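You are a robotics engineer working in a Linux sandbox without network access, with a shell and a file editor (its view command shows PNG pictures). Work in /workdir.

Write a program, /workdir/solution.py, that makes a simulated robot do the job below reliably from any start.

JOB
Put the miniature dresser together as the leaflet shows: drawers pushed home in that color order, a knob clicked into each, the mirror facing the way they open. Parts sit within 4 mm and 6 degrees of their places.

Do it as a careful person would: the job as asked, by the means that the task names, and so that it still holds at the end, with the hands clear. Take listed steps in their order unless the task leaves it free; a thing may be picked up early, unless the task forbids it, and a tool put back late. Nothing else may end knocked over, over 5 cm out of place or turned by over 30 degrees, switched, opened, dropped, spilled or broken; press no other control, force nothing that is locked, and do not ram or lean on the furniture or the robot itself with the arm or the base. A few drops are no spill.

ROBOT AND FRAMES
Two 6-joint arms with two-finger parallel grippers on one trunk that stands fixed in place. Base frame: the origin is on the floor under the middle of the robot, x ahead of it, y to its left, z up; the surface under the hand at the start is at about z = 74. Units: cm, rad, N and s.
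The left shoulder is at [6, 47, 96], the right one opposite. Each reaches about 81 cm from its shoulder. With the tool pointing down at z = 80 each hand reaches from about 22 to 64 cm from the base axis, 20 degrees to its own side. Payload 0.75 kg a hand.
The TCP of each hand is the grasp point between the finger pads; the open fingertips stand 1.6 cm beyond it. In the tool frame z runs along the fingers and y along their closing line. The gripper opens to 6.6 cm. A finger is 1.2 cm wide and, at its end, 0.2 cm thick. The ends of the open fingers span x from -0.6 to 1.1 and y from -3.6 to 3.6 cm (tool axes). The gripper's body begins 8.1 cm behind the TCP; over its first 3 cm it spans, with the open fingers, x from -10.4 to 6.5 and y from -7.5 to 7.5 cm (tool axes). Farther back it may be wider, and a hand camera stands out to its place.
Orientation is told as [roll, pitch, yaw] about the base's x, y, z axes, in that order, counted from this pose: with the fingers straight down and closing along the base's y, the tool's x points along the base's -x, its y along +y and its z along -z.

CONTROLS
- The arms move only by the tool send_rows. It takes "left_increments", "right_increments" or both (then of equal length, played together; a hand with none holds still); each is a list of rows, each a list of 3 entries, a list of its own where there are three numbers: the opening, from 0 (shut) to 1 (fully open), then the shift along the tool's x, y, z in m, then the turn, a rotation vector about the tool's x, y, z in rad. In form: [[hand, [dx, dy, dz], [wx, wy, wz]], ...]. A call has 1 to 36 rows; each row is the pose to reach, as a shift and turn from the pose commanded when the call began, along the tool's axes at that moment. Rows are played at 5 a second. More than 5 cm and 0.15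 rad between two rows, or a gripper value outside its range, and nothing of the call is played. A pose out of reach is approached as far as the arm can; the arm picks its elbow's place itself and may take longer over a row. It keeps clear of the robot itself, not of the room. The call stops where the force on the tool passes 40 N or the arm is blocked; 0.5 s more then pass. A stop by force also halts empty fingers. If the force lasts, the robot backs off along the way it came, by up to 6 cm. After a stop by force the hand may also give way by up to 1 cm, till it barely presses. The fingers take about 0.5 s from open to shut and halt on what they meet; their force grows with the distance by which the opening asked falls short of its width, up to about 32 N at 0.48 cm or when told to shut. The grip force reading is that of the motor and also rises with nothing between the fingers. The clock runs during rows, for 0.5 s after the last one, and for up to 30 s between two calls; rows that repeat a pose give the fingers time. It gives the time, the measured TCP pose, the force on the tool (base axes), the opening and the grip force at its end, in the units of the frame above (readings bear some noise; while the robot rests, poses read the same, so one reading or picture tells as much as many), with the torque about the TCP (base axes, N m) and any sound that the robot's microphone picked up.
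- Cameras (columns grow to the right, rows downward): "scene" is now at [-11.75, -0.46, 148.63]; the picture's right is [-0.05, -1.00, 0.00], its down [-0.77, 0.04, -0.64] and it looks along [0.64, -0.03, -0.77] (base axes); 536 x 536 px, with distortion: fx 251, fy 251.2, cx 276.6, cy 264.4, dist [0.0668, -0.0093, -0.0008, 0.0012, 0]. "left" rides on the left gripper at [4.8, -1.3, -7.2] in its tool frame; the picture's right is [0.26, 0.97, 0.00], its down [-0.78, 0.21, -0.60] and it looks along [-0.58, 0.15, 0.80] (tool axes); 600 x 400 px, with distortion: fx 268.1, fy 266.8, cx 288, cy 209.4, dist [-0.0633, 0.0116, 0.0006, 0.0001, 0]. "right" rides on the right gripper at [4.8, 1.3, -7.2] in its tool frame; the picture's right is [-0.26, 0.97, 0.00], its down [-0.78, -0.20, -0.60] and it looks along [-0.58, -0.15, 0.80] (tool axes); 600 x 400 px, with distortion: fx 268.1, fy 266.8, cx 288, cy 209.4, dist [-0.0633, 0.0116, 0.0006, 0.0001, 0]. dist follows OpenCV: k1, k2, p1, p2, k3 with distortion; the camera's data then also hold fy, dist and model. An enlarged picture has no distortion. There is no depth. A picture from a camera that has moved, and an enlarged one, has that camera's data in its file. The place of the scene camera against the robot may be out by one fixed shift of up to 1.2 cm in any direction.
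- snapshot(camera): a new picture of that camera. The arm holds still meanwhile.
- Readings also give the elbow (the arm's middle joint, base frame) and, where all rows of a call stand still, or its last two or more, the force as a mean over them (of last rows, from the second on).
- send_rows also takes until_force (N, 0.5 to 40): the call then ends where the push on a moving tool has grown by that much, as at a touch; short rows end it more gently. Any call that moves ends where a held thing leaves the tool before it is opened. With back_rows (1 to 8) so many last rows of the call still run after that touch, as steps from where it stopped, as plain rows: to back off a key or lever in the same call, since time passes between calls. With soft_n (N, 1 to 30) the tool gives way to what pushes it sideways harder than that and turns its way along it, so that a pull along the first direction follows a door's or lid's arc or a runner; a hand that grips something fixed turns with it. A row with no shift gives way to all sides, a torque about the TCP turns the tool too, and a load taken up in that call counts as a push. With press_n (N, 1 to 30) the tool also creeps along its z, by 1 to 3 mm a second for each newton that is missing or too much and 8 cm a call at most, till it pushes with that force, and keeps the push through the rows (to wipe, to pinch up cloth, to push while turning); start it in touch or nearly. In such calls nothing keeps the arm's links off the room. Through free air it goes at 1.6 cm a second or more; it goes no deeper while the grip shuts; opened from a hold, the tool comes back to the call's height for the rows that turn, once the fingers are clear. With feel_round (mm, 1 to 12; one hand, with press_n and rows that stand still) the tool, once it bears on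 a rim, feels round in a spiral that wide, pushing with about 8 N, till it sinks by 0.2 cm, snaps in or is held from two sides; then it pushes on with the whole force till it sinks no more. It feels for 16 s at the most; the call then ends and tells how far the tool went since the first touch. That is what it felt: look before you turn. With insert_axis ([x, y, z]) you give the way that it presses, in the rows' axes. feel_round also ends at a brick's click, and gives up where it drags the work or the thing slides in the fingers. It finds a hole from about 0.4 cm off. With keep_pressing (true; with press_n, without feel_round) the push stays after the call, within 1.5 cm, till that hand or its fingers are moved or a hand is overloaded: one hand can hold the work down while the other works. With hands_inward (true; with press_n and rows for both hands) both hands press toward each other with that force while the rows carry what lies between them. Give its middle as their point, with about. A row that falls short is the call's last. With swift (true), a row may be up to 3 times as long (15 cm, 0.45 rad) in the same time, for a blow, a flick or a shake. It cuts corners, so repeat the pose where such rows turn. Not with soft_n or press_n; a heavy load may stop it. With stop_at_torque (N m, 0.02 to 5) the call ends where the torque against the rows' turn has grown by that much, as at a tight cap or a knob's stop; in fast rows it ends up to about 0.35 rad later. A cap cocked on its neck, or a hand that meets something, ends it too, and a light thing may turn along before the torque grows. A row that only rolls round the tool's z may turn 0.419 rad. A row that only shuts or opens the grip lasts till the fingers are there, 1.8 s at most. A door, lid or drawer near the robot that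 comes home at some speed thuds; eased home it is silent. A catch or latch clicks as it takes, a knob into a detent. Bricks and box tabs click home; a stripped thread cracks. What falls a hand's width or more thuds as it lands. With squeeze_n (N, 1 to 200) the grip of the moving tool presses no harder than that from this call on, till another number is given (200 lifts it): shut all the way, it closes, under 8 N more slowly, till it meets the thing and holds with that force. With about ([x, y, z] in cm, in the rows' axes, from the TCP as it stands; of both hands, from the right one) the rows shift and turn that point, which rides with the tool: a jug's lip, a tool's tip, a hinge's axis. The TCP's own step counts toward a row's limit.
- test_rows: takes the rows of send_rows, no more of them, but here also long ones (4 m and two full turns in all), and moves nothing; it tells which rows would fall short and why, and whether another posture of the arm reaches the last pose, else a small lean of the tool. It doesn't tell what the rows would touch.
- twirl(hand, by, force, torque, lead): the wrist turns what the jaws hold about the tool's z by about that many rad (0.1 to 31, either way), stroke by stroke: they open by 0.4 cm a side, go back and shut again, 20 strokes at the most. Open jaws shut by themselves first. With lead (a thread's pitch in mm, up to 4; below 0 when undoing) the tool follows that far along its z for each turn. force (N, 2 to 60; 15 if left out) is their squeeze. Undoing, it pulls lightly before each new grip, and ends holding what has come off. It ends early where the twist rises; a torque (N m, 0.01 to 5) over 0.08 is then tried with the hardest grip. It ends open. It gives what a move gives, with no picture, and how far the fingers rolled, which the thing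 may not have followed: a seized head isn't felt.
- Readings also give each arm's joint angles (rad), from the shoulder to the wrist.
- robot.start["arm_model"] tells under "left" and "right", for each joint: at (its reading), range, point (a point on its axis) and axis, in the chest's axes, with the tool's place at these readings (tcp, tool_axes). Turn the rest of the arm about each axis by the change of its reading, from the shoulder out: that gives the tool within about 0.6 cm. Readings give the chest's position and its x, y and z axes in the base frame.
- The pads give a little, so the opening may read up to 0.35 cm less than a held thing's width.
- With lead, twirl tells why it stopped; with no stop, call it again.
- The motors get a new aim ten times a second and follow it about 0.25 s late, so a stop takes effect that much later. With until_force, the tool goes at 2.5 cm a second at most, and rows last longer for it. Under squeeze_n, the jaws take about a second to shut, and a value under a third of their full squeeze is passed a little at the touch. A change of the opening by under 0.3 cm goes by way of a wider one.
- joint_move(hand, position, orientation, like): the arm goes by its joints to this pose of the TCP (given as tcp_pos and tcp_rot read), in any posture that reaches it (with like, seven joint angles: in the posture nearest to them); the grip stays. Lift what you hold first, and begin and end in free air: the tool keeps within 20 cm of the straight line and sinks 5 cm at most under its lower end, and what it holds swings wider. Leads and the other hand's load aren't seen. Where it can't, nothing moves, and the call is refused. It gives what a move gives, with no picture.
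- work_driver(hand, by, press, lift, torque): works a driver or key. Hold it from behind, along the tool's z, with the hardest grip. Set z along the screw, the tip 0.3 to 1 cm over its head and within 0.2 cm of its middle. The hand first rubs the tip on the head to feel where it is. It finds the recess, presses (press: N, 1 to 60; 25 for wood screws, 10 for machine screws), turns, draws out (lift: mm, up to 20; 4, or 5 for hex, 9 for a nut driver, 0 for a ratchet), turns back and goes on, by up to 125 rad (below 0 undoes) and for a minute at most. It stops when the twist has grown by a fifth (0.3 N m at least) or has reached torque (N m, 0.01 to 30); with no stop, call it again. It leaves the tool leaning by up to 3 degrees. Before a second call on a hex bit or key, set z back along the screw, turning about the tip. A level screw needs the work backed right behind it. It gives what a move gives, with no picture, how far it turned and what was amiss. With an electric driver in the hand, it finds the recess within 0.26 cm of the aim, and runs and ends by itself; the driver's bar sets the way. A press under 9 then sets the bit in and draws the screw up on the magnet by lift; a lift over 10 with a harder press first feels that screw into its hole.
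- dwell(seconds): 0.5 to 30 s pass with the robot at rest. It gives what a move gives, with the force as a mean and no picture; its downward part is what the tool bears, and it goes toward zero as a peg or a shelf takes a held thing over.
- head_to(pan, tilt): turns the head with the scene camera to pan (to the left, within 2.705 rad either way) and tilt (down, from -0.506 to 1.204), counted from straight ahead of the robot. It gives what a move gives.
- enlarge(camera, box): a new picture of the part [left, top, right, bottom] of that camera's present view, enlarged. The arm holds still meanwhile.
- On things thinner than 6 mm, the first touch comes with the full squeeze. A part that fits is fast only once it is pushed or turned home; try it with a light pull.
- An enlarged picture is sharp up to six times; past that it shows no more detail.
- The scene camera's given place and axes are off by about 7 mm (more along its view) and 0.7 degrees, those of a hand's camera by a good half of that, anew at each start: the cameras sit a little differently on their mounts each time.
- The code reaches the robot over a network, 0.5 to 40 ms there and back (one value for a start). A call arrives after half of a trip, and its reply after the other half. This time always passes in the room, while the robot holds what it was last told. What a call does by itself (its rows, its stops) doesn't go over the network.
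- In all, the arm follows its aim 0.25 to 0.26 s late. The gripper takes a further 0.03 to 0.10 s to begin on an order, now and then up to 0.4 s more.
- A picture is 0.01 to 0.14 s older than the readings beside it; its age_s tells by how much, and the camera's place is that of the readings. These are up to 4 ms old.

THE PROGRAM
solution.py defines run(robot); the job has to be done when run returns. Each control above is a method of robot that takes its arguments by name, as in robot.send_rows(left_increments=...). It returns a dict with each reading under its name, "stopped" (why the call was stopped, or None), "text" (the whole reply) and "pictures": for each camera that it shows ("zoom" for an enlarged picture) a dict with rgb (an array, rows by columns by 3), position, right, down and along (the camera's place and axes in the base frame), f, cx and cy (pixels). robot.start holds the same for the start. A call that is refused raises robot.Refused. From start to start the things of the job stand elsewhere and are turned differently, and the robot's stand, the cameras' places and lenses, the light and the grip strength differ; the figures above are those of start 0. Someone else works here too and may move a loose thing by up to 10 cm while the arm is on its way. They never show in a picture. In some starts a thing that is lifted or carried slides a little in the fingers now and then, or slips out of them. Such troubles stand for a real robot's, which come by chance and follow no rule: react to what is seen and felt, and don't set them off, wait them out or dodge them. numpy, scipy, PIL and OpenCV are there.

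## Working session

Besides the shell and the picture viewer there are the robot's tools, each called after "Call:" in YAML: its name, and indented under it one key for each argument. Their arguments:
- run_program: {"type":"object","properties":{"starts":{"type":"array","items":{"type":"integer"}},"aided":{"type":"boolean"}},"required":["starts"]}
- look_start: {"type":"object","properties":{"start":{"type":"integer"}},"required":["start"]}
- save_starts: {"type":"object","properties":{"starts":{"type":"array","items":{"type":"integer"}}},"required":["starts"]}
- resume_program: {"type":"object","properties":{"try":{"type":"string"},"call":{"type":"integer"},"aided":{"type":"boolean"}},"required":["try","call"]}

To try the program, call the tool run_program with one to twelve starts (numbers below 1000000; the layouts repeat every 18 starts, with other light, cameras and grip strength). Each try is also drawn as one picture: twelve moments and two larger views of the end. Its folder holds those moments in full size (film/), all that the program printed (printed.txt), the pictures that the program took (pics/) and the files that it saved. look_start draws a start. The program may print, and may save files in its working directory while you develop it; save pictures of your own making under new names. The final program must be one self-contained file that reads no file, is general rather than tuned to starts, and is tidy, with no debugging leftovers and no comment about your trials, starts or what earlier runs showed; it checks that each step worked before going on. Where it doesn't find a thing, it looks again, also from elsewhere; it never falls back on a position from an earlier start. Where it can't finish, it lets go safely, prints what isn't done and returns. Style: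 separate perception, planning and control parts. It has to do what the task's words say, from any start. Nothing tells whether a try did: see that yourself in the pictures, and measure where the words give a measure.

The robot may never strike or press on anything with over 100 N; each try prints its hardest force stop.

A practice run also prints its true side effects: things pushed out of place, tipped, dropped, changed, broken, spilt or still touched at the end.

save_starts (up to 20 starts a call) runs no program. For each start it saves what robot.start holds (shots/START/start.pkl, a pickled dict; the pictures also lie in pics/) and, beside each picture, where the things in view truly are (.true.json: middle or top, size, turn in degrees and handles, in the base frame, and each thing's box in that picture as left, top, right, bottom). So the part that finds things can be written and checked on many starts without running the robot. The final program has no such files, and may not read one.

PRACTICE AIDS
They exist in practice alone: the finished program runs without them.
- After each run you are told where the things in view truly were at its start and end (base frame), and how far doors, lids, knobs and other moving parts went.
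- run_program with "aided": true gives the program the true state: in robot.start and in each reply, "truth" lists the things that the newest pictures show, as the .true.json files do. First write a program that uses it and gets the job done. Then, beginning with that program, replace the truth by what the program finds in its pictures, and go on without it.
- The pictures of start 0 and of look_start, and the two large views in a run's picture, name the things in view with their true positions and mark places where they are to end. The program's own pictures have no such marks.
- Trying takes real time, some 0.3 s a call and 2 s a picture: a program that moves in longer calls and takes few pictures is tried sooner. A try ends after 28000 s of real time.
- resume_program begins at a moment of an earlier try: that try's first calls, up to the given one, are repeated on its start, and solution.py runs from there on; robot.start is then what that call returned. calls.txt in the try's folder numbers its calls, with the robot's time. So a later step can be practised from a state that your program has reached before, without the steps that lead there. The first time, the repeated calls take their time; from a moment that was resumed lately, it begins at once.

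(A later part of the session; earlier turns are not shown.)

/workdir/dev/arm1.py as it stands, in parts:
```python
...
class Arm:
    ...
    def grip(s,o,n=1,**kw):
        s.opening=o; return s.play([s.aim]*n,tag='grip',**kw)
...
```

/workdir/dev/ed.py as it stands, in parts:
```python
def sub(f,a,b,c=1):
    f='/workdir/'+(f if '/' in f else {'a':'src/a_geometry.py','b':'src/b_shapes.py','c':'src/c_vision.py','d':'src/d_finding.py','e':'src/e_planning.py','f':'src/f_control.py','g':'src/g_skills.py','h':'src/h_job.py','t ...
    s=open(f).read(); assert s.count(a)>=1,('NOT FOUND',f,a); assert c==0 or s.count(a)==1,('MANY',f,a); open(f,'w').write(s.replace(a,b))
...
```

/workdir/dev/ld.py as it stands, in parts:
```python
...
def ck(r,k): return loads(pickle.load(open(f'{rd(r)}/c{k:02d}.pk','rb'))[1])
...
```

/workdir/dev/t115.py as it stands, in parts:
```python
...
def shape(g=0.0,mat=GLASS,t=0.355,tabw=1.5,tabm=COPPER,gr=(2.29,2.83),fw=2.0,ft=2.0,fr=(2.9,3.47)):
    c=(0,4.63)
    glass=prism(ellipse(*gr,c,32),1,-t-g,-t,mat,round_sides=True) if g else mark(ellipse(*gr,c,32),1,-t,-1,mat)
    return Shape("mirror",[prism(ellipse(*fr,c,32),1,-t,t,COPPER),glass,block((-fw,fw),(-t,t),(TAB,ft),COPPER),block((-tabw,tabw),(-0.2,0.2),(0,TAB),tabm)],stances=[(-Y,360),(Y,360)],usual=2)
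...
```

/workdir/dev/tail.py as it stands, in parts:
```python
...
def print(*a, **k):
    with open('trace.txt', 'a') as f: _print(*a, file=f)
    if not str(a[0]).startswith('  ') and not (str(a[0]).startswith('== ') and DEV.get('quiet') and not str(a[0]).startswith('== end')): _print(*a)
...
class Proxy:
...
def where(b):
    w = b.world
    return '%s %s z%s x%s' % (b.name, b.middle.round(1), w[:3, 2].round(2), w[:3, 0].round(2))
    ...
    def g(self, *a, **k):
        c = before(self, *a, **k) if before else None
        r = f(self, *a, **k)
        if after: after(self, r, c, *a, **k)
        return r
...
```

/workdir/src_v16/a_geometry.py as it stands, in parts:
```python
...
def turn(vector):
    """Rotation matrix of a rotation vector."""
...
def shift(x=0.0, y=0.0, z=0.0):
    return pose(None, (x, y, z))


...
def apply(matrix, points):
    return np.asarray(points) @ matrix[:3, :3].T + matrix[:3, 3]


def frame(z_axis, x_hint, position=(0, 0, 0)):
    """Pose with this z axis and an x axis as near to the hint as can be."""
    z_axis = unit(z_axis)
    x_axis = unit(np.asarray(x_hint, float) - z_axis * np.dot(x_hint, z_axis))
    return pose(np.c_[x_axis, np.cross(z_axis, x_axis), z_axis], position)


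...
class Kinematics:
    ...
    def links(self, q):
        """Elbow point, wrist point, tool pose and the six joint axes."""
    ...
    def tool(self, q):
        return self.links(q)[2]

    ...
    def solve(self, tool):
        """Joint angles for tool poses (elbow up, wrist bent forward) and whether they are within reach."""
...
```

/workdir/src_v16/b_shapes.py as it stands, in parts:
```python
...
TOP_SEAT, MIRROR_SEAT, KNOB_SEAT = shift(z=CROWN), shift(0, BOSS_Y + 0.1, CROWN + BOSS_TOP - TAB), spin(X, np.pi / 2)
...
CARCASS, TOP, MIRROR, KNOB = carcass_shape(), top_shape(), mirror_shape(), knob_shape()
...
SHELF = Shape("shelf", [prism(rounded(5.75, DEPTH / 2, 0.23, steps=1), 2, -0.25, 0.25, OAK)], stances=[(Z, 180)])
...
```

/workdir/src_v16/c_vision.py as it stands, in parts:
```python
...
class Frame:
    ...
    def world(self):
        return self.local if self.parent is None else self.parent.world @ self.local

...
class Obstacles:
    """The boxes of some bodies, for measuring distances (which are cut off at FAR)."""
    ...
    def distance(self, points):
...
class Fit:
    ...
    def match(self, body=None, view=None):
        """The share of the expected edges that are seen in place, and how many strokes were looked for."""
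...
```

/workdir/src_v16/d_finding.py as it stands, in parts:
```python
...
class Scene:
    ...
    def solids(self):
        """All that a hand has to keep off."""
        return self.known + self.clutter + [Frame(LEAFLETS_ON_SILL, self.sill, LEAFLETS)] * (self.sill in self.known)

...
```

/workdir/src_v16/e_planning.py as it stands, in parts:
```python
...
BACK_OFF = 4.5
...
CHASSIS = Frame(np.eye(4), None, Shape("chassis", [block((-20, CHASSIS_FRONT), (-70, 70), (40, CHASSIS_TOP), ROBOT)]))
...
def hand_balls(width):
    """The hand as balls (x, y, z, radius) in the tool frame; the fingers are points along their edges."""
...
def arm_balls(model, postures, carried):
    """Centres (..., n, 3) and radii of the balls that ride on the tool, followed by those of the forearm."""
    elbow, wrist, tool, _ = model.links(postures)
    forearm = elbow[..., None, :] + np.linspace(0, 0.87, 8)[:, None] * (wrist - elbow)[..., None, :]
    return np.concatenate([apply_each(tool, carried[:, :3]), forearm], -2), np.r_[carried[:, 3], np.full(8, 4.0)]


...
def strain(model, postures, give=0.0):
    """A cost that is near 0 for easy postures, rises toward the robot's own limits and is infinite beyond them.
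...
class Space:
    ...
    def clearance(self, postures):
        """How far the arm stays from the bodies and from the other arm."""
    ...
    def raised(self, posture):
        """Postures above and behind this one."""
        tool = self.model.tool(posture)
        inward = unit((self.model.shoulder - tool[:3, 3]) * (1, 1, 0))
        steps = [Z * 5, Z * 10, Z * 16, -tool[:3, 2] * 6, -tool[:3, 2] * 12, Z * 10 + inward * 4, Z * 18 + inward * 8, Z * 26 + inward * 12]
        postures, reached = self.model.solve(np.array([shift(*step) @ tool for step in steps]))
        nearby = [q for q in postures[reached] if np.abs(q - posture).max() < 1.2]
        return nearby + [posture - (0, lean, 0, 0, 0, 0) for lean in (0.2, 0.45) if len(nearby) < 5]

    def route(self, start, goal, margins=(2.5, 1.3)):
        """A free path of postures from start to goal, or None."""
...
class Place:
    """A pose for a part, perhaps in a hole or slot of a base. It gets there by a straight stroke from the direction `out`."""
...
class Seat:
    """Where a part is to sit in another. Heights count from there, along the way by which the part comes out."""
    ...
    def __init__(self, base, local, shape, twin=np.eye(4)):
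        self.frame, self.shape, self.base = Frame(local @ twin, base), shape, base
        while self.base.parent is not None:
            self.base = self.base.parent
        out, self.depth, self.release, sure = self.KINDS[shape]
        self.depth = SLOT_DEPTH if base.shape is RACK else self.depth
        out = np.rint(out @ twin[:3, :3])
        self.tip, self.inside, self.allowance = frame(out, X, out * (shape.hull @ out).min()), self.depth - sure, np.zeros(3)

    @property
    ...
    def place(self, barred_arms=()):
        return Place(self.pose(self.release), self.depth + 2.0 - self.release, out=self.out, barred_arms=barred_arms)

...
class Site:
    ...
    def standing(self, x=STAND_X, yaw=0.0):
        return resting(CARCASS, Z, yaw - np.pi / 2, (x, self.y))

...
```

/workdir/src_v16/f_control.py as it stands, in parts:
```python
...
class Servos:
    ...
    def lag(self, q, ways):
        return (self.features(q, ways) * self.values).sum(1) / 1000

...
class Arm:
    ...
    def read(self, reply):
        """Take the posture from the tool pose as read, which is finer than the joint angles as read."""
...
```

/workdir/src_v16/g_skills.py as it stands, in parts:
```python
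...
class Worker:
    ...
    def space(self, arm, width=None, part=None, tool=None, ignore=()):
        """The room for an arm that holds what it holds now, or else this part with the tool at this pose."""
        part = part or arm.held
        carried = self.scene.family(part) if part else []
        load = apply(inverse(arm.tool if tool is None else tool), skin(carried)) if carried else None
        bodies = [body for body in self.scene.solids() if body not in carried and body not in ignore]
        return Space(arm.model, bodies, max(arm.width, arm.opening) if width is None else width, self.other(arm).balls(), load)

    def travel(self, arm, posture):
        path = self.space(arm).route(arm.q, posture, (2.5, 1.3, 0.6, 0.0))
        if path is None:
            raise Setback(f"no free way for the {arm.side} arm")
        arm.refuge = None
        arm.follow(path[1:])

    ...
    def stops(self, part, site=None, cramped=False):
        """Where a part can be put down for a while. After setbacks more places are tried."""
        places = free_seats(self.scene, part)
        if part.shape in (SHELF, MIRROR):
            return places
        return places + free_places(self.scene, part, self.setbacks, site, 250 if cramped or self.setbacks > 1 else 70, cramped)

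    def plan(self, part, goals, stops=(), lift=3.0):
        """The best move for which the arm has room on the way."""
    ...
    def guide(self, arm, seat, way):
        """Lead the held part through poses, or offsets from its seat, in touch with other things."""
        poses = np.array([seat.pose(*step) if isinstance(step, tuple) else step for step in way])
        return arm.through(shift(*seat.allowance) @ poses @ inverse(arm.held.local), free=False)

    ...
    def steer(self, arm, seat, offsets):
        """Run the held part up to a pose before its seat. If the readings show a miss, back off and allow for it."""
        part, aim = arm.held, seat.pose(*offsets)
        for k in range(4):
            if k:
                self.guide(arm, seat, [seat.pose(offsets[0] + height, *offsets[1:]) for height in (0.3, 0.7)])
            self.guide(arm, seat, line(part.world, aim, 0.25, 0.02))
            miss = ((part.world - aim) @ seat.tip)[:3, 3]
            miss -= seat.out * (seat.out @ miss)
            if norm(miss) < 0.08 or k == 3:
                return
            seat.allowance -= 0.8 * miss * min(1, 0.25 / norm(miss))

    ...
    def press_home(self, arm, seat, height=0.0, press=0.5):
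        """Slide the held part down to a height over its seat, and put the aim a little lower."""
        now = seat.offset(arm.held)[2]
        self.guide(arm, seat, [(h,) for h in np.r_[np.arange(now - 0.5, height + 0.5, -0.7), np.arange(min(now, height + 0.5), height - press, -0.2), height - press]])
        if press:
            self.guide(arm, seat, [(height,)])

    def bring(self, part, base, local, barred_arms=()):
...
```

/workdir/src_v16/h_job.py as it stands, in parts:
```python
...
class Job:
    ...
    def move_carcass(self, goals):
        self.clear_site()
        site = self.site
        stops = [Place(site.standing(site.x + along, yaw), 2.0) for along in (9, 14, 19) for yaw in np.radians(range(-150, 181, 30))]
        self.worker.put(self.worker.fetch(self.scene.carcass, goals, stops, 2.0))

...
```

```bash
cd /workdir && cat > dev/t127.py <<'E'
import glob,re,numpy as np
np.set_printoptions(precision=2,suppress=True,linewidth=200)
R=[]
for d in sorted(glob.glob('runs/03[1-3]_*')):
    step=None; G=[]
    for l in open(d+'/trace.txt'):
        if l.startswith('=='): step=l; G=[]; continue
        if not step or 'fit shelf' not in step: continue
        m=re.match(r'\s+#(\d+) guide \[([^\]]*)\]',l)
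        if m:
            n=int(m[1]); v=np.array(m[2].split(),float)
            if G and n-G[-1][0]==2 and 8.3<v[2]<9.7 and 9.2<G[-1][1][2]<10.5 and G[-1][1][0]<-0.2 and abs(v[4])>1.5:
                near=[g[1][2] for g in G[::-1][:7:2] if 9.2<g[1][2]<10.45]
                R.append([d,step.split()[1],G[-1][1][2],np.mean(near),v[2],v[0],v[4],None])
            G.append((n,v))
        m=re.match(r'\s+seen \[([^\]]*)\]',l)
        if m and R and R[-1][-1] is None:
            v=np.array(m[1].split(),float); R[-1][-1]=v[2]-5.8*abs(v[4])/57
A=np.array([r[2:] for r in R if r[-1] is not None],float); print(len(A))
print('last near',A[:,0].mean(),A[:,0].std(),'stage',A[:,2].mean(),A[:,2].std(),'corr',np.corrcoef(A[:,0],A[:,2])[0,1],np.corrcoef(A[:,1],A[:,2])[0,1])
ok=A[:,5]<8.75; print('ok',ok.mean())
for lo,hi in ((9.2,9.5),(9.5,9.6),(9.6,9.7),(9.7,9.8),(9.8,9.9),(9.9,10.0),(10,10.5)):
    s=(A[:,1]>=lo)&(A[:,1]<hi); print(lo,hi,s.sum(),'ok %.2f'%ok[s].mean() if s.any() else '', 'stage h',np.percentile(A[s,2],[10,50,90]) if s.any() else '','corner',np.percentile(A[s,5],[10,50,90]) if s.any() else '', 'tilt',np.percentile(A[s,4],[10,50,90]) if s.any() else '')
import collections
print(collections.Counter(r[0][5:] for r in R))
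E
python dev/t127.py; grep -n "^HOME\|^FRONT\|^BACK\|FRONT, BACK" src/*.py
```

```text
149
last near 9.68993288590604 0.22651280137549298 stage 8.98255033557047 0.19510160616477587 corr 0.44210055962480294 0.4644984147268989
ok 0.7651006711409396
9.2 9.5 13 ok 0.69 stage h [8.75 8.86 9.31] corner [8.22 8.46 8.99] tilt [3.7  3.99 4.24]
9.5 9.6 32 ok 0.81 stage h [8.76 8.89 9.23] corner [8.3  8.43 8.97] tilt [3.58 4.14 4.33]
9.6 9.7 39 ok 0.90 stage h [8.78 8.89 9.08] corner [8.35 8.45 8.64] tilt [3.88 4.12 4.32]
9.7 9.8 34 ok 0.94 stage h [8.78 8.89 9.11] corner [8.33 8.45 8.7 ] tilt [3.77 4.11 4.34]
9.8 9.9 12 ok 0.83 stage h [8.84 8.98 9.27] corner [8.37 8.55 8.82] tilt [3.62 4.21 4.32]
9.9 10.0 5 ok 0.20 stage h [9.09 9.25 9.32] corner [8.62 8.81 8.95] tilt [3.77 4.24 4.48]
10 10.5 14 ok 0.07 stage h [9.24 9.29 9.36] corner [8.79 8.83 8.92] tilt [4.3  4.41 4.56]
Counter({'033_start86': 31, '031_start70': 9, '032_start70': 8, '033_start89': 6, '032_start49': 5, '031_start64': 4, '032_start64': 4, '032_start79': 4, '031_start41': 3, '031_start49': 3, '031_start56': 3, '031_start65': 3, '031_start68': 3, '031_start69': 3, '031_start71': 3, '031_start72': 3, '031_start73': 3, '031_start75': 3, '032_start56': 3, '032_start71': 3, '032_start75': 3, '032_start76': 3, '032_start78': 3, '032_start80': 3, '032_start81': 3, '032_start83': 3, '033_start85': 3, '033_start88': 3, '033_start90': 3, '033_start91': 3, '033_start92': 3, '033_start93': 3, '033_start94': 3, '033_start95': 3})
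src/b_shapes.py:96:WALL_IN, WALL_OUT, FRONT, BACK, FLOOR, CROWN = 5.42, 6.3, -4.75, 4.27, 4.28, 22.58
src/b_shapes.py:113:        pieces.append(block((side * 5.83, side * WALL_OUT), (FRONT, BACK), (FLOOR, CROWN), MAHOGANY))
src/b_shapes.py:114:        pieces += [block((side * WALL_IN, side * 5.83), (FRONT, BACK), cuts[k:k + 2], MAHOGANY) for k in (0, 2, 4, 6)]
src/d_finding.py:273:HOME = 0.25  # a part that is nearer to its seat than this counts as seated
src/e_planning.py:7:BACK_OFF = 4.5
```

```bash
cd /workdir && awk '/^== 20 fit the mirror/{p=1} p' runs/033_start86/trace.txt | cut -c1-170 | head -50; echo; awk '/^== 20 fit the mirror/{p=1} p' runs/033_start90/trace.txt | cut -c1-170 | head -60
```

```text
== 20 fit the mirror  #1183 t=1948 real=3809
   plan mirror left last=True from [33. -8. 81.] along [ 0.01 -0.64 -0.77] to [ 48.   8. 105.] along [ 0.05 -0.64 -0.77] cam [ 0.06 -0.76  0.64] 2.3s
   #1184 STOP stopped in row 21 (left hand): the force on the tool passed its limit at 40 N (the readings are from after the stop); the commanded pose is now the measured
fit the mirror: the left arm stopped: stopped in row 21 (left hand): the force on the tool passed its limit at 40 N (the readings are from after the stop); the commanded 
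== 20 fit the mirror  #1184 t=1962 real=3827 c54
   #1191 front []
   #1191 survey missing [] moved [('carcass', 0.7)] 6.2s
   plan mirror left last=True from [33. -8. 81.] along [ 0.01 -0.64 -0.77] to [ 48.   8. 105.] along [ 0.08 -0.64 -0.77] cam [ 0.1  -0.76  0.64] 0.6s
   #1193 look l 0.89/141 hand 0.13 0.2 | mirror q0.72 0.04 0.0  1.1s 
   #1196 fingers (0,) -> 0.69
   #1200 look l 0.87/135 0.82/867 hand 0.11 0.3 | mirror q0.79 0.25 1.1 | carcass q0.79 0.12 0.4  3.3s 
        seen [ 0.03  0.16  3.53  1.62 -0.64 -0.01]
   #1201 guide [ 0.08 -0.06  1.76  0.07 -0.14  0.03] [-6.0, 3.0, -0.2] w0.69
   #1203 look l 0.86/147 0.81/887 hand 0.04 0.2 | mirror q0.78 0.12 0.3 | carcass q0.76 0.04 0.3  3.3s 
        seen [ 0.06 -0.05  1.63  0.2  -0.04  0.06]
   #1204 guide [ 0.07  0.01  1.34  0.08  0.08 -0.03] [-1.7, 1.9, 2.6] w0.69
   #1205 guide [ 0.02  0.02  0.65  0.43 -0.27 -0.21] [13.9, -10.1, 3.2] w0.69
   #1207 look l 0.86/151 0.82/891 hand 0.05 0.1 | mirror q0.78 0.10 0.2 | carcass q0.78 0.05 0.3  3.4s 
        seen [ 0.01  0.02  0.75  0.37 -0.18 -0.17]
   #1208 guide [-0.07 -0.01  2.56  0.32 -0.16  0.01] [-11.9, 8.4, -5.9] w0.69
   #1210 look l 0.87/146 0.83/881 hand 0.02 0.1 | mirror q0.77 0.03 0.4 | carcass q0.79 0.05 0.3  3.5s 
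        seen [-0.01 -0.02  2.57  0.33 -0.49 -0.02]
   #1211 guide [ 0.06 -0.06  2.    0.14 -0.24  0.22] [0.2, 0.6, 3.7] w0.69
   #1213 look l 0.86/147 0.82/889 hand 0.01 0.0 | mirror q0.77 0.01 0.1 | carcass q0.78 0.05 0.3  3.4s 
        seen [ 0.07 -0.07  2.    0.11 -0.36  0.22]
   #1214 guide [ 0.06  0.02  1.4   0.37 -0.1  -0.36] [-0.9, -0.8, 3.0] w0.69
   #1215 guide [ 0.02 -0.09  0.51 -0.06 -0.34 -0.06] [13.9, -11.0, 3.0] w0.69
   #1217 look l 0.86/153 0.82/890 hand 0.04 0.0 | mirror q0.77 0.04 0.5 | carcass q0.78 0.04 0.2  3.3s 
        seen [-0.01 -0.05  0.5  -0.13  0.08 -0.01]
   #1218 guide [ 0.04  0.05  0.07  0.56 -0.46 -0.07] [11.2, -8.3, 2.2] w0.69
   #1219 guide [-0.01 -0.03  0.04 -0.05 -0.02 -0.1 ] [-13.0, 7.7, -4.3] w0.69
   #1221 look l 0.87/153 0.83/897 hand 0.02 0.1 | mirror q0.78 0.03 0.3 | carcass q0.78 0.03 0.3  3.6s 
        seen [-0.02 -0.01  0.04  0.22 -0.07 -0.23]
   #1222 fingers (2.6,) -> 2.58
   #1228 front []
   #1228 survey missing [] moved [] 5.5s
The dresser is together.
== end #1228 t=2033 real=3960

== 20 fit the mirror  #604 t=1109 real=2400
   plan mirror right last=True from [ 33. -20.  81.] along [ 0.    0.77 -0.64] to [ 48.  -1. 105.] along [-0.02  0.77 -0.64] cam [-0.02  0.64  0.77] 0.1s
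   #606 look r 0.87/171 hand 0.10 0.4 | mirror q0.79 0.10 0.7  1.4s 
   #608 look r 0.90/171 hand 0.01 0.1 | mirror q0.76 0.01 0.1  1.4s 
   #611 fingers (0,) -> 0.70
   #615 look r 0.86/68 0.77/825 hand 0.04 0.3 | mirror q0.81 0.15 0.3 | carcass q0.70 0.21 0.4  8.8s 
        seen [-0.17  0.07  3.39  0.44  0.52  0.12]
   #616 guide [-0.08 -0.12  1.83 -0.1   0.11  0.14] [18.6, 12.8, 4.4] w0.66
   #618 look r 0.87/74 0.77/813 hand 0.03 0.1 | mirror q0.79 0.03 0.3 | carcass q0.69 0.08 0.4  12.3s 
        seen [-0.05 -0.11  1.87  0.19 -0.1   0.09]
   #619 guide [-0.07 -0.19  1.31 -0.16  0.01  0.17] [5.6, 5.1, 6.1] w0.66
   #620 guide [ 0.13  0.15  2.08  0.11  0.05 -0.2 ] [-14.9, -10.6, -7.1] w0.66
   #621 guide [ 0.06  0.09  1.32 -0.01  0.04 -0.1 ] [12.9, 9.1, 1.7] w0.66
   #622 guide [0.04 0.11 2.39 0.3  0.14 0.19] [-16.7, -11.6, -5.8] w0.66
   #623 guide [-0.01  0.07  1.3   0.03  0.13  0.27] [18.3, 13.2, 4.6] w0.66
   #624 guide [-0.01 -0.    0.56  0.09 -0.01  0.03] [16.4, 10.9, 3.6] w0.66
   #626 look r 0.86/82 0.79/798 hand 0.05 0.1 | mirror q0.81 0.05 0.5 | carcass q0.73 0.07 0.5  5.3s 
        seen [ 0.06  0.03  0.51  0.15 -0.12  0.13]
   #627 guide [-0.03 -0.12 -0.04 -0.1   0.16  0.46] [15.9, 11.5, 6.1] w0.66
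   #628 guide [ 0.04 -0.01  0.37  0.15  0.1   0.12] [1.2, -0.2, -4.8] w0.66
   #630 look r 0.85/82 0.80/801 hand 0.04 0.1 | mirror q0.82 0.02 0.3 | carcass q0.74 0.07 0.3  6.8s 
        seen [0.02 0.04 0.37 0.2  0.   0.3 ]
fit the mirror: the mirror does not go home
== 20 fit the mirror  #630 t=1154 real=2507 c51
   #638 front []
   #638 survey missing [] moved [] 11.7s
   plan mirror right last=True from [ 25. -41. 110.] along [-0.01  0.03 -1.  ] to [ 48.  -1. 105.] along [-0.02  0.77 -0.64] cam [-0.01  0.64  0.77] 0.0s
   #642 look r 0.89/67 0.80/831 hand 0.06 0.1 | mirror q0.82 0.02 1.0 | carcass q0.74 0.23 0.5  5.5s 
        seen [ 0.   -0.01  3.56  0.6   1.13  0.23]
   #643 guide [ 0.16  0.02  1.52 -0.04 -0.22  0.36] [2.0, 0.1, 3.6] w0.66
   #645 look r 0.87/76 0.79/816 hand 0.02 0.1 | mirror q0.80 0.05 0.6 | carcass q0.73 0.08 0.4  3.0s 
        seen [ 0.23 -0.01  1.55  0.03 -0.8   0.31]
   #646 guide [-0.11 -0.39  1.87 -0.44  0.12  0.28] [18.4, 13.3, 4.7] w0.66
   #648 look r 0.87/75 0.79/819 hand 0.02 0.1 | mirror q0.81 0.01 0.2 | carcass q0.73 0.08 0.4  3.1s 
        seen [-0.09 -0.36  1.85 -0.44 -0.06  0.31]
   #649 guide [ 0.1  -0.21  1.51 -0.25 -0.    0.24] [14.4, 11.6, 2.4] w0.66
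   #650 guide [-0.03  0.28  2.13  0.2   0.1  -0.23] [-15.8, -11.1, -6.0] w0.66
   #651 guide [-0.06  0.11  1.38 -0.05 -0.05  0.38] [18.5, 13.3, 4.3] w0.66
   #652 guide [-0.09  0.25  2.32  0.39  0.16 -0.04] [-16.0, -12.7, -5.5] w0.66
   #653 guide [-0.04 -0.03  1.27 -0.05  0.13  0.37] [18.9, 14.1, 4.0] w0.66
   #654 guide [ 0.01  0.01  0.24  0.01 -0.1   0.12] [17.5, 13.2, 3.4] w0.66
   #656 look r 0.85/82 0.79/798 hand 0.02 0.0 | mirror q0.83 0.04 0.2 | carcass q0.72 0.07 0.4  3.7s 
        seen [-0.01 -0.01  0.25 -0.01 -0.22  0.25]
   #657 guide [-0.05 -0.06  0.    0.34  0.23  0.11] [16.6, 11.2, 4.1] w0.66
   #658 guide [-0.05 -0.02  0.23  0.34  0.12  0.24] [-16.4, -11.0, -4.7] w0.66
   #660 look r 0.83/83 0.81/799 hand 0.05 0.1 | mirror q0.83 0.01 0.1 | carcass q0.74 0.07 0.3  3.2s 
        seen [-0.03  0.04  0.2   0.36  0.07  0.13]
   #661 fingers (2.6,) -> 2.59
   #667 front []
   #667 survey missing [] moved [] 8.3s
The dresser is together.
== end #667 t=1203 real=2630
```

```bash
cd /workdir && cat > dev/t128.py <<'E'
exec(open('/workdir/dev/ld.py').read())
servo,log=pickle.load(open('runs/033_start86/log.pkl','rb'))
job=ck('033_start86',20); W=job.worker; S=job.scene; arm=W.arms[0]
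np.set_printoptions(precision=2,suppress=True,linewidth=200)
for n,name,k,r in log:
    if n==1184: print({a:b for a,b in r.items() if a.startswith('left') or a in('stopped','heard')})
for n,side,q0,a0,aims,q1,load,r,f in servo:
    if n==1184:
        sp=W.space(arm,2.6)
        for i,a in enumerate(aims):
            q=a-arm.servos.lag(a,np.zeros(6)); t=arm.model.tool(q); el,wr,_,_=arm.model.links(q)
            c,rad=arm_balls(arm.model,q,hand_balls(2.6))
            g={b.name:(Obstacles([b]).distance(c)-rad).min() for b in S.solids()+[CHASSIS]}
            b=min(g,key=g.get)
            print(i+1,t[:3,3],t[:3,2],'elbow',el,'wrist',wr,b,'%.1f'%g[b],'strain %.1f'%strain(arm.model,q),q)
        print('stopped at',arm.model.tool(q1)[:3,3],q1)
E
OMP_NUM_THREADS=1 python dev/t128.py; ls runs/033_start86/film | head -20
```

```text
{'stopped': 'stopped in row 21 (left hand): the force on the tool passed its limit at 40 N (the readings are from after the stop); the commanded pose is now the measured one', 'left_tcp_pos': [35.4, -6.88, 92.34], 'left_tcp_rot': [-0.29, 0.763, 1.285], 'left_ft_force': [-0.9, 0.9, -0.4], 'left_moment': [0.09, -0.3, 0.3], 'left_gripper_width': 2.6, 'left_grip_force': 0.1, 'left_joint angles': [0.96, 0.555, 0.0, 1.435, 0.737, 0.529, 1.833], 'left_elbow': [17.89, 29.92, 118.4], "left joints allow a turn about the tool's z of": [4.887, -1.222]}
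1 [ 26.9   38.16 109.59] [ 0.01 -0.09 -1.  ] elbow [ -1.53  49.11 126.04] wrist [ 26.79  39.85 129.52] bench 3.8 strain 0.2 [-0.34 -0.41  1.87 -0.04  1.66 -0.4 ]
2 [ 28.61  35.78 109.  ] [ 0.02 -0.13 -0.99] elbow [  0.26  48.72 126.39] wrist [ 28.31  38.34 128.84] bench 3.8 strain 0.1 [-0.37 -0.35  1.84 -0.07  1.6  -0.5 ]
3 [ 30.13  33.3  108.34] [ 0.02 -0.17 -0.98] elbow [  2.02  48.19 126.63] wrist [ 29.71  36.73 128.04] bench 3.8 strain 0.1 [-0.41 -0.29  1.82 -0.11  1.54 -0.6 ]
4 [ 31.48  30.73 107.61] [ 0.03 -0.22 -0.98] elbow [  3.72  47.53 126.75] wrist [ 30.99  35.03 127.14] bench 3.8 strain 0.1 [-0.45 -0.23  1.79 -0.14  1.48 -0.7 ]
5 [ 32.65  28.1  106.82] [ 0.03 -0.26 -0.97] elbow [  5.36  46.75 126.76] wrist [ 32.14  33.25 126.14] bench 3.8 strain 0.1 [-0.49 -0.17  1.76 -0.18  1.42 -0.79]
6 [ 33.64  25.42 105.95] [ 0.03 -0.3  -0.95] elbow [  6.92  45.86 126.67] wrist [ 33.15  31.39 125.04] bench 3.8 strain 0.1 [-0.52 -0.12  1.74 -0.21  1.36 -0.89]
7 [ 34.47  22.71 105.02] [ 0.02 -0.34 -0.94] elbow [  8.41  44.86 126.47] wrist [ 34.03  29.47 123.84] bench 3.8 strain 0.1 [-0.56 -0.06  1.71 -0.25  1.3  -0.98]
8 [ 35.13  19.98 104.01] [ 0.02 -0.38 -0.93] elbow [  9.8   43.76 126.17] wrist [ 34.75  27.5  122.55] bench 3.8 strain 0.0 [-0.6   0.    1.69 -0.28  1.24 -1.08]
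9 [ 35.62  17.24 102.93] [ 0.02 -0.41 -0.91] elbow [ 11.1   42.58 125.77] wrist [ 35.32  25.48 121.15] bench 3.8 strain 0.0 [-0.63  0.06  1.66 -0.32  1.18 -1.17]
10 [ 35.94  14.51 101.76] [ 0.01 -0.45 -0.89] elbow [ 12.3   41.3  125.26] wrist [ 35.74  23.44 119.66] bench 3.8 strain 0.0 [-0.67  0.12  1.64 -0.35  1.12 -1.27]
11 [ 36.11  11.8  100.51] [ 0.01 -0.48 -0.88] elbow [ 13.38  39.96 124.66] wrist [ 35.99  21.37 118.08] bench 3.8 strain 0.1 [-0.71  0.18  1.61 -0.39  1.06 -1.36]
12 [36.11  9.13 99.17] [ 0.   -0.51 -0.86] elbow [ 14.35  38.56 123.96] wrist [ 36.08  19.3  116.4 ] top 3.6 strain 0.1 [-0.75  0.24  1.59 -0.42  1.   -1.46]
13 [35.97  6.51 97.75] [ 0.   -0.54 -0.84] elbow [ 15.19  37.1  123.16] wrist [ 36.01  17.24 114.63] top 3.0 strain 0.1 [-0.78  0.29  1.56 -0.46  0.94 -1.56]
14 [35.67  3.96 96.22] [-0.   -0.56 -0.83] elbow [ 15.91  35.6  122.26] wrist [ 35.76  15.2  112.78] top 2.3 strain 0.1 [-0.82  0.35  1.54 -0.49  0.88 -1.65]
15 [35.22  1.49 94.61] [-0.   -0.58 -0.81] elbow [ 16.49  34.07 121.27] wrist [ 35.34  13.19 110.83] top 0.7 strain 0.1 [-0.86  0.41  1.51 -0.53  0.82 -1.75]
16 [34.64 -0.88 92.89] [-0.  -0.6 -0.8] elbow [ 16.93  32.52 120.19] wrist [ 34.75  11.24 108.81] top 0.8 strain 0.1 [-0.89  0.47  1.49 -0.57  0.76 -1.84]
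17 [33.91 -3.14 91.07] [-0.   -0.62 -0.78] elbow [ 17.23  30.97 119.02] wrist [ 34.     9.35 106.7 ] top -0.3 strain 0.2 [-0.93  0.53  1.46 -0.6   0.7  -1.94]
18 [33.06 -5.27 89.16] [ 0.   -0.64 -0.77] elbow [ 17.39  29.43 117.76] wrist [ 33.08   7.55 104.52] top 0.5 strain 0.2 [-0.97  0.59  1.44 -0.64  0.64 -2.04]
19 [32.83 -5.03 86.21] [-0.01 -0.63 -0.77] elbow [ 17.91  28.71 116.83] wrist [ 32.99   7.67 101.67] knob 1.4 strain 0.2 [-0.97  0.63  1.47 -0.7   0.6  -1.96]
20 [32.82 -4.9  83.71] [-0.   -0.63 -0.78] elbow [ 18.4   28.03 115.87] wrist [32.93  7.76 99.2 ] mirror 0.2 strain 0.3 [-0.97  0.67  1.48 -0.76  0.55 -1.88]
21 [32.82 -4.9  83.71] [-0.   -0.63 -0.78] elbow [ 18.4   28.03 115.87] wrist [32.93  7.76 99.2 ] mirror 0.2 strain 0.3 [-0.97  0.67  1.48 -0.76  0.55 -1.88]
stopped at [35.13 -6.51 92.81] [-0.96  0.55  1.44 -0.74  0.53 -1.83]
00_0s.png
01_58s.png
02_117s.png
03_192s.png
04_307s.png
05_478s.png
06_745s.png
07_918s.png
08_1132s.png
09_1400s.png
10_1725s.png
11_2033s.png
```

```bash
cd /workdir && cat dev/ed.py && cat > dev/t129.py <<'E'
exec(open('/workdir/dev/ld.py').read())
job=ck('033_start86',20); W=job.worker; S=job.scene
seat=Seat(S.carcass,MIRROR_SEAT,MIRROR)
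m=W.plan(S.mirror,[seat.place()],W.stops(S.mirror)); arm=m.arm; print(arm.side,(m.start@m.grip.tool)[:3,2])
arm.opening=m.grip.opening; arm.width=m.grip.opening
goal=arm.model.solve(m.start@m.grip.tool@shift(z=-BACK_OFF))[0]
sp=W.space(arm)
print('goal clearance',sp.clearance(goal[None]), 'raised',sp.clearance(np.array(sp.raised(goal))))
for mg in (2.5,1.3,0.6,0.0):
    t=time.time(); p=sp.route(arm.q,goal,(mg,)); print(mg,None if p is None else sp.clearance(p).round(1),'%.1fs'%(time.time()-t))
E
OMP_NUM_THREADS=1 python dev/t129.py
```

```text
def sub(f,a,b,c=1):
    f='/workdir/'+(f if '/' in f else {'a':'src/a_geometry.py','b':'src/b_shapes.py','c':'src/c_vision.py','d':'src/d_finding.py','e':'src/e_planning.py','f':'src/f_control.py','g':'src/g_skills.py','h':'src/h_job.py','t':'dev/tail.py'}[f])
    s=open(f).read(); assert s.count(a)>=1,('NOT FOUND',f,a); assert c==0 or s.count(a)==1,('MANY',f,a); open(f,'w').write(s.replace(a,b))
def cut(f,a,b,new):
    "replace from the start of a up to (not including) b"
    f='/workdir/'+(f if '/' in f else {'a':'src/a_geometry.py','b':'src/b_shapes.py','c':'src/c_vision.py','d':'src/d_finding.py','e':'src/e_planning.py','f':'src/f_control.py','g':'src/g_skills.py','h':'src/h_job.py','t':'dev/tail.py'}[f])
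    s=open(f).read(); assert s.count(a)==1,('A',s.count(a),a); i=s.index(a); j=s.index(b,i+1) if b else len(s); open(f,'w').write(s[:i]+new+s[j:])
left [ 0.01 -0.64 -0.77]
goal clearance [1.06] raised [ 0.32  2.73  3.8  -0.81  1.77  3.71  3.8   3.8 ]
2.5 None 1.3s
1.3 None 1.4s
0.6 None 2.0s
0.0 [3.8 3.8 3.8 3.8 3.8 3.8 3.8 3.8 3.8 3.8 3.8 3.8 3.7 3.1 2.6 1.2 0.7 0.  0.3 0.8 1.1] 0.0s
```

```bash
cd /workdir && cat > /tmp/e1.py <<'E'
exec(open('/workdir/dev/ed.py').read())
sub('e','''        """Postures above and behind this one."""
''','''        """Postures above and behind this one, and beside it where that gives more room."""
''')
sub('e','''        postures, reached = self.model.solve(np.array([shift(*step) @ tool for step in steps]))
        nearby = [q for q in postures[reached] if np.abs(q - posture).max() < 1.2]
        return nearby + [posture - (0, lean, 0, 0, 0, 0) for lean in (0.2, 0.45) if len(nearby) < 5]
''','''        asides = [Z * height + turn(Z * angle) @ X * 4 for height in (2, 7) for angle in np.arange(6) * np.pi / 3]
        postures, reached = self.model.solve(np.array([shift(*step) @ tool for step in steps + asides]))
        reached &= np.abs(postures - posture).max(1) < 1.2
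        nearby = list(postures[:len(steps)][reached[:len(steps)]])
        if self.clearance(postures[[0, 3]]).min() < 2.5:
            beside = postures[len(steps):]
            rooms = np.where(reached[len(steps):], self.clearance(beside) + self.clearance((beside + 2 * posture) / 3), -np.inf)
            nearby += [beside[k] for k in np.argsort(-rooms)[:3] if rooms[k] > 0]
        return nearby + [posture - (0, lean, 0, 0, 0, 0) for lean in (0.2, 0.45) if reached[:len(steps)].sum() < 5]
''')
sub('g','(2.5, 1.3, 0.6, 0.0)','(2.5, 1.3, 0.7, 0.35, 0.0)')
sub('g','''            miss = ((part.world - aim) @ seat.tip)[:3, 3]
            miss -= seat.out * (seat.out @ miss)
''','''            miss = ((part.world - aim) @ seat.tip)[:3, 3]
            if part.shape is SHELF:
                seat.shortfall = np.clip(seat.shortfall + 0.6 * seat.out @ miss, 0, 0.5)
            miss -= seat.out * (seat.out @ miss)
''')
sub('g','shift(*seat.allowance) @ poses','shift(*seat.allowance - seat.shortfall * seat.out) @ poses')
sub('e','''        self.tip, self.inside, self.allowance = frame(out, X, out * (shape.hull @ out).min()), self.depth - sure, np.zeros(3)
''','''        self.tip, self.inside = frame(out, X, out * (shape.hull @ out).min()), self.depth - sure
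        self.allowance, self.shortfall = np.zeros(3), 0.0
''')
sub('g','''            self.guide(arm, seat, [(height,)])
''','''            self.guide(arm, seat, [(height - press / 3,)])
''')
sub('h','''        stops = [Place(site.standing(site.x + along, yaw), 2.0) for along in (9, 14, 19) for yaw in np.radians(range(-150, 181, 30))]
''','''        poses = [site.standing(site.x + along, yaw) for along in (9, 11.5, 14, 19) for yaw in np.radians(range(-150, 181, 30))]
        edge = self.scene.bench.world[0, 3]
        stops = [Place(world, 2.0) for world in poses if apply(world, CARCASS.hull)[:, 0].min() > edge + 1.5]
''')
E
python /tmp/e1.py; OMP_NUM_THREADS=1 python dev/t129.py; grep -n "EDGE_BEFORE_RACK" src/*.py | head -3; grep -n "WORKTOP" src/b_shapes.py
```

```text
left [ 0.01 -0.64 -0.77]
goal clearance [1.06] raised [ 0.32  2.73  3.8  -0.81  1.77  3.71  3.8   3.8   3.8   3.37  2.93]
2.5 [3.8 3.8 3.8 3.8 3.8 3.8 3.8 3.8 3.8 3.8 3.8 3.8 3.8 3.8 3.8 3.8 3.8 3.8 3.8 2.8 1.7 1.1] 0.2s
1.3 [3.8 3.8 3.8 3.8 3.8 3.8 3.8 3.8 3.8 3.8 3.8 3.8 3.8 3.8 3.8 2.3 2.5 2.1 2.3 3.4 1.9 1.1] 0.2s
0.6 [3.8 3.8 3.8 3.8 3.8 3.8 3.8 3.8 3.8 3.8 3.8 3.8 3.8 3.8 3.8 2.3 2.5 2.1 2.3 3.4 1.9 1.1] 0.2s
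0.0 [3.8 3.8 3.8 3.8 3.8 3.8 3.8 3.8 3.8 3.8 3.8 3.8 3.7 3.1 2.6 1.2 0.7 0.  0.3 0.8 1.1] 0.1s
src/b_shapes.py:167:EDGE_BEFORE_RACK, SILL_BEHIND_RACK, SILL_HEIGHT = 20.5, 14.6, 11.0
src/d_finding.py:334:        self.bench.put(shift(self.rack.middle[0] - EDGE_BEFORE_RACK, 0, TABLE))
181:WORKTOP = Shape("bench", [block((0, 54), (-90, 90), (-3, 0), BENCH)], [((-3, -120, -10), (70, 120, 0))])
```

```bash
cd /workdir && awk '/^== 17 fit the teal/{p=1} /^== 18/{p=0} p' runs/033_start88/trace.txt | cut -c1-170 | head -70; echo; awk '/^== 19 /{p=1} /^== 20/{p=0} p' runs/033_start93/trace.txt | cut -c1-170 | head -70
```

```text
== 17 fit the teal drawer's knob  #469 t=825 real=1613
   plan knob right last=True from [ 28. -10.  77.] along [ 0.   -0.34 -0.94] to [39. -1. 86.] along [ 0.94  0.   -0.34] cam [-0.34 -0.   -0.94] 6.3s
   #471 look r 0.78/228 hand 0.03 0.4 | knob q0.94 0.03 0.0  1.3s 
   #474 fingers (0,) -> 1.55
   #478 look l 0.93/182 hand 0.04 0.2 | carcass q0.87 0.07 0.0  2.2s 
   #481 fingers (0,) -> 2.33
   #484 look r 0.78/459 0.64/540 hand 0.15 0.4 | knob q0.77 0.07 3.1 | carcass q0.77 0.24 0.7 | teal q0.93 0.15 0.2  4.5s 
        seen [ 0.    0.03  2.27 -3.42  2.1  -0.25]
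   #485 guide [-0.02 -0.1   1.57 -0.41  0.01  0.22] [2.0, 10.9, -6.3] w1.55
   #487 look r 0.85/433 0.62/455 hand 0.10 0.0 | knob q0.84 0.02 0.7 | carcass q0.81 0.07 0.8 | teal q0.95 0.03 0.2  5.7s 
        seen [-0.12 -0.14  1.62 -1.22 -0.08  0.28]
   #488 guide [ 0.14 -0.18  0.91 -0.38 -0.15  0.25] [-4.4, -10.1, 3.9] w1.52
   #489 guide [-0.22  0.07  1.6  -0.12 -0.05  0.09] [4.2, 11.5, -6.4] w1.52
   #490 guide [-0.07 -0.07  0.85 -0.22 -0.17 -0.04] [-5.2, -9.9, 3.2] w1.52
   #491 guide [-0.19  0.12  1.53 -0.24  0.11  0.14] [4.3, 10.0, -7.0] w1.52
   #492 guide [ 0.01  0.1   0.85 -0.21 -0.15 -0.16] [-3.7, -10.1, 3.5] w1.55
   #493 guide [-0.16  0.01  1.53 -0.11 -0.07 -0.05] [5.1, 10.6, -7.8] w1.52
   #494 guide [ 0.01  0.    0.88 -0.25 -0.32  0.16] [-3.2, -10.7, 3.0] w1.52
   #495 guide [ 0.27  0.09  0.49 -0.24 -0.44  0.02] [-7.4, -11.4, 4.4] w1.52
   #496 guide [ 0.44  0.11  0.48  0.07 -0.76  0.35] [-8.3, -12.0, 4.7] w1.55
   #497 guide [ 0.65  0.12  0.44  0.15 -0.86  0.07] [-10.0, -13.4, 3.8] w1.55
   #498 guide [ 0.81  0.16  0.36  0.27 -0.95 -0.01] [-10.2, -11.0, 4.6] w1.55
   #499 guide [ 1.09  0.19  0.17  0.15 -1.48  0.14] [-11.9, -12.4, 4.7] w1.55
   #500 guide [ 1.25  0.25  0.14  0.28 -1.91  0.08] [-11.7, -10.5, 4.1] w1.55
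   #501 guide [ 1.37  0.24 -0.04  0.36 -1.87  0.25] [-12.8, -11.0, 3.7] w1.55
fit the teal drawer's knob: the knob does not click into the teal drawer
== 17 fit the teal drawer's knob  #502 t=879 real=1737 c51
   #503 fingers (4.2,) -> 4.22
   #513 front []
   #513 survey missing [] moved [('carcass', 0.8)] 7.5s
   plan knob right last=True from [ 27. -40. 110.] along [ 0.01 -0.05 -1.  ] to [40. -1. 86.] along [ 0.92  0.03 -0.4 ] cam [-0.39 -0.02 -0.92] 0.2s
   #517 look l 0.93/178 hand 0.02 0.1 | carcass q0.86 0.09 0.1  2.8s 
   #520 fingers (0,) -> 2.33
   #523 look r 0.83/461 0.69/478 hand 0.10 0.5 | knob q0.82 0.03 0.2 | carcass q0.82 0.09 0.3 | teal q0.87 0.10 0.3  4.9s 
        seen [ 0.18  0.01  2.66 -0.78  0.41  0.  ]
   #524 guide [ 0.28 -0.45  1.39 -0.16 -0.19 -0.34] [0.5, 8.0, -6.4] w1.55
   #526 look r 0.72/387 0.69/439 hand 0.08 0.1 | knob q0.84 0.00 0.1 | carcass q0.79 0.05 0.2 | teal q0.89 0.06 0.1  4.1s 
        seen [ 0.17 -0.43  1.46 -0.21 -0.22 -0.15]
   #527 guide [-0.11  0.09  1.47 -0.09  0.42 -0.05] [1.2, 0.0, 3.6] w1.55
   #529 look r 0.75/392 0.69/438 hand 0.03 0.1 | knob q0.85 0.01 0.3 | carcass q0.76 0.12 0.4 | teal q0.89 0.10 0.1  3.6s 
        seen [-0.11  0.07  1.47 -0.7   0.41 -0.04]
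   #530 guide [ 0.11 -0.12  0.85 -0.12  0.22 -0.18] [-2.3, -2.2, -6.2] w1.55
   #531 guide [-0.15  0.17  1.62  0.15  0.24 -0.22] [2.2, 5.3, -5.3] w1.55
   #532 guide [ 0.04 -0.01  0.9  -0.09  0.38 -0.23] [-4.9, -11.0, 3.3] w1.55
   #533 guide [ 0.09  0.    0.63 -0.16  0.28  0.04] [-11.2, -14.0, 6.2] w1.55
   #534 guide [ 0.19 -0.14  2.51 -0.27  0.17  0.  ] [5.0, 11.8, -6.9] w1.55
   #536 look r 0.82/409 0.68/456 hand 0.03 0.2 | knob q0.83 0.02 0.6 | carcass q0.82 0.07 0.5 | teal q0.85 0.03 0.2  3.5s 
        seen [ 0.18 -0.06  2.52  0.12  0.62 -0.05]
   #537 guide [ 0.04 -0.21  1.45 -0.21  0.02 -0.23] [2.9, 11.6, -4.8] w1.55
   #539 look r 0.72/316 0.67/427 hand 0.09 0.3 | knob q0.84 0.01 0.1 | carcass q0.75 0.02 0.5 | teal q0.91 0.09 0.1  4.4s 
        seen [ 0.06 -0.22  1.47 -0.72 -0.1  -0.15]
   #540 guide [ 0.12  0.04  0.89  0.08 -0.28  0.15] [-4.3, -8.4, 2.1] w1.55
   #541 guide [-0.01 -0.01  1.58 -0.    0.12 -0.04] [4.8, 10.4, -6.2] w1.55
   #542 guide [-0.08 -0.    0.93 -0.1   0.24 -0.03] [-4.4, -9.6, 4.2] w1.55
   #543 guide [-0.09 -0.08  1.53 -0.08  0.03  0.06] [4.5, 9.3, -6.6] w1.55
   #544 guide [ 0.09 -0.09  0.97 -0.13 -0.06  0.09] [-4.1, -11.2, 2.6] w1.55
   #545 guide [ 0.01 -0.11  1.56 -0.11 -0.21  0.1 ] [5.7, 11.4, -6.6] w1.55
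   #546 guide [-0.04  0.04  0.92 -0.12 -0.08  0.43] [-3.9, -9.8, 3.6] w1.55
   #547 guide [-0.01 -0.09  0.12  0.    0.03 -0.06] [-5.1, -9.2, 4.3] w1.55
   #548 TEXT heard: snap
   #548 guide [-0.03  0.01  0.02  0.11  0.13  0.05] [-8.6, -12.1, 3.7] w1.55
   #550 fingers (3.0,) -> 3.07
   #552 fingers (4.2,) -> 4.22
   #559 front []
   #559 survey missing [] moved [] 7.3s

== 19 fit the cream drawer's knob  #587 t=978 real=1888
   plan knob right last=True from [ 36. -41.  78.] along [-0.07 -0.16 -0.98] to [39. -7. 94.] along [ 0.98 -0.11 -0.16] cam [ 0.11 -0.4   0.91] 5.8s
   #589 look r 0.92/120 hand 0.04 0.1 | knob q0.89 0.01 0.0  2.3s 
   #592 fingers (0,) -> 1.55
   #597 look l 0.89/199 hand 0.11 0.3 | carcass q0.84 0.05 0.1  2.2s 
   #600 fingers (0,) -> 2.32
   #603 look r 0.79/405 0.67/373 hand 0.17 0.4 | knob q0.75 0.02 0.3 | carcass q0.81 0.17 0.8 | cream q0.79 0.09 0.3  5.2s 
        seen [-0.47  0.38  2.58 -0.42 -1.05  0.12]
   #604 guide [ 0.17 -0.09  1.6   0.02 -0.23 -0.5 ] [-1.2, -2.4, -4.6] w1.55
   #606 look r 0.78/327 0.72/348 hand 0.08 0.4 | knob q0.77 0.01 0.2 | carcass q0.83 0.18 0.6 | cream q0.81 0.13 1.1  13.8s WIDE
        seen [ 0.13  0.02  1.52 -0.3  -0.79 -1.07]
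   #607 guide [ 0.14 -0.13  0.99 -0.06 -0.13 -0.61] [-3.9, -10.6, 2.1] w1.55
   #608 guide [-0.16 -0.1   1.61 -0.34  0.13 -0.15] [2.3, 6.1, -5.2] w1.55
   #609 guide [ 0.11 -0.03  1.01 -0.18 -0.09 -0.36] [-4.0, -10.0, 1.4] w1.55
   #610 guide [-0.2  -0.    1.57 -0.39 -0.14 -0.18] [4.9, 11.1, -3.8] w1.55
   #611 guide [-0.21  0.02  1.03 -0.11  0.03 -0.04] [-3.9, -8.5, 1.1] w1.55
   #612 guide [-0.08 -0.12  1.53 -0.21  0.11 -0.32] [4.2, 11.6, -6.4] w1.55
   #613 guide [ 0.07 -0.01  1.02  0.1  -0.28 -0.41] [-3.3, -7.7, 1.1] w1.55
   #614 guide [ 0.19 -0.02  0.49 -0.04 -0.18 -0.37] [-6.7, -11.7, 2.6] w1.55
   #615 guide [ 0.48  0.15  0.46  0.46 -0.84 -0.08] [-8.0, -12.0, 1.1] w1.55
   #616 guide [ 0.55  0.18  0.43  0.47 -0.97 -0.49] [-7.7, -7.9, 2.3] w1.55
   #617 guide [ 0.64  0.21  0.39  0.57 -1.01 -0.46] [-9.2, -8.7, 2.6] w1.55
   #618 guide [ 0.7   0.25  0.33  0.48 -1.22 -0.23] [-10.2, -13.2, 2.4] w1.55
   #619 guide [ 0.8   0.3   0.29  0.58 -1.48 -0.23] [-12.0, -11.1, 3.0] w1.55
   #620 guide [ 0.95  0.37  0.03  0.92 -1.58 -0.24] [-12.1, -12.0, 1.7] w1.55
fit the cream drawer's knob: the knob does not click into the cream drawer
== 19 fit the cream drawer's knob  #621 t=1040 real=2037 c50
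   #622 fingers (4.2,) -> 4.22
   #632 front []
   #632 survey missing [] moved [('carcass', 0.5)] 12.6s
   plan knob right last=True from [ 25. -41. 110.] along [-0.07  0.03 -1.  ] to [40. -7. 94.] along [ 0.99 -0.05 -0.13] cam [ 0.05 -0.72  0.69] 0.5s
   #636 look l 0.88/208 hand 0.14 0.2 | carcass q0.85 0.10 0.0  2.3s 
   #638 look l 0.88/212 hand 0.04 0.1 | carcass q0.82 0.01 0.0  2.3s 
   #641 fingers (0,) -> 2.31
   #644 look r 0.75/471 0.71/342 hand 0.10 0.3 | knob q0.79 0.01 0.2 | carcass q0.78 0.09 0.9 | cream q0.84 0.08 0.4  5.3s 
        seen [ 0.23 -0.25  2.73  0.05 -1.01 -0.88]
   #645 guide [ 0.25 -0.09  1.64  0.27 -0.26 -0.13] [-2.6, -9.4, 2.9] w1.55
   #647 look r 0.79/443 0.70/310 hand 0.12 0.1 | knob q0.77 0.01 0.0 | carcass q0.81 0.13 0.5 | cream q0.71 0.12 0.2  4.8s 
        seen [ 0.2  -0.05  1.52 -0.1   0.22 -0.2 ]
   #648 guide [ 0.16 -0.03  0.99  0.04  0.28 -0.24] [-0.4, 2.7, 3.3] w1.55
   #649 guide [ 0.05 -0.09  1.67 -0.17 -0.04 -0.26] [1.9, 4.2, -4.6] w1.55
   #650 guide [-0.08  0.02  0.94  0.03  0.14 -0.21] [-4.9, -9.4, 3.2] w1.55
   #651 guide [ 0.05 -0.08  1.51  0.05 -0.02 -0.1 ] [4.5, 10.2, -5.8] w1.55
   #652 guide [ 0.02 -0.05  1.1   0.18 -0.21 -0.02] [-2.7, -8.3, 2.8] w1.55
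   #653 guide [ 0.1   0.11  0.22  0.26 -0.28 -0.06] [-3.3, -10.4, 2.2] w1.55
   #654 guide [ 0.08  0.01 -0.06  0.03 -0.03 -0.06] [-4.1, -9.1, 3.0] w1.55
   #655 guide [ 0.12  0.11 -0.09  0.19 -0.07 -0.04] [-6.8, -10.1, 2.3] w1.55
   #656 TEXT heard: snap
   #656 guide [ 0.03  0.13 -0.2   0.1  -0.01  0.01] [-8.7, -11.2, 3.8] w1.55
   #658 fingers (3.0,) -> 3.05
   #660 fingers (4.2,) -> 4.22
   #667 front []
   #667 survey missing [] moved [] 10.2s
```

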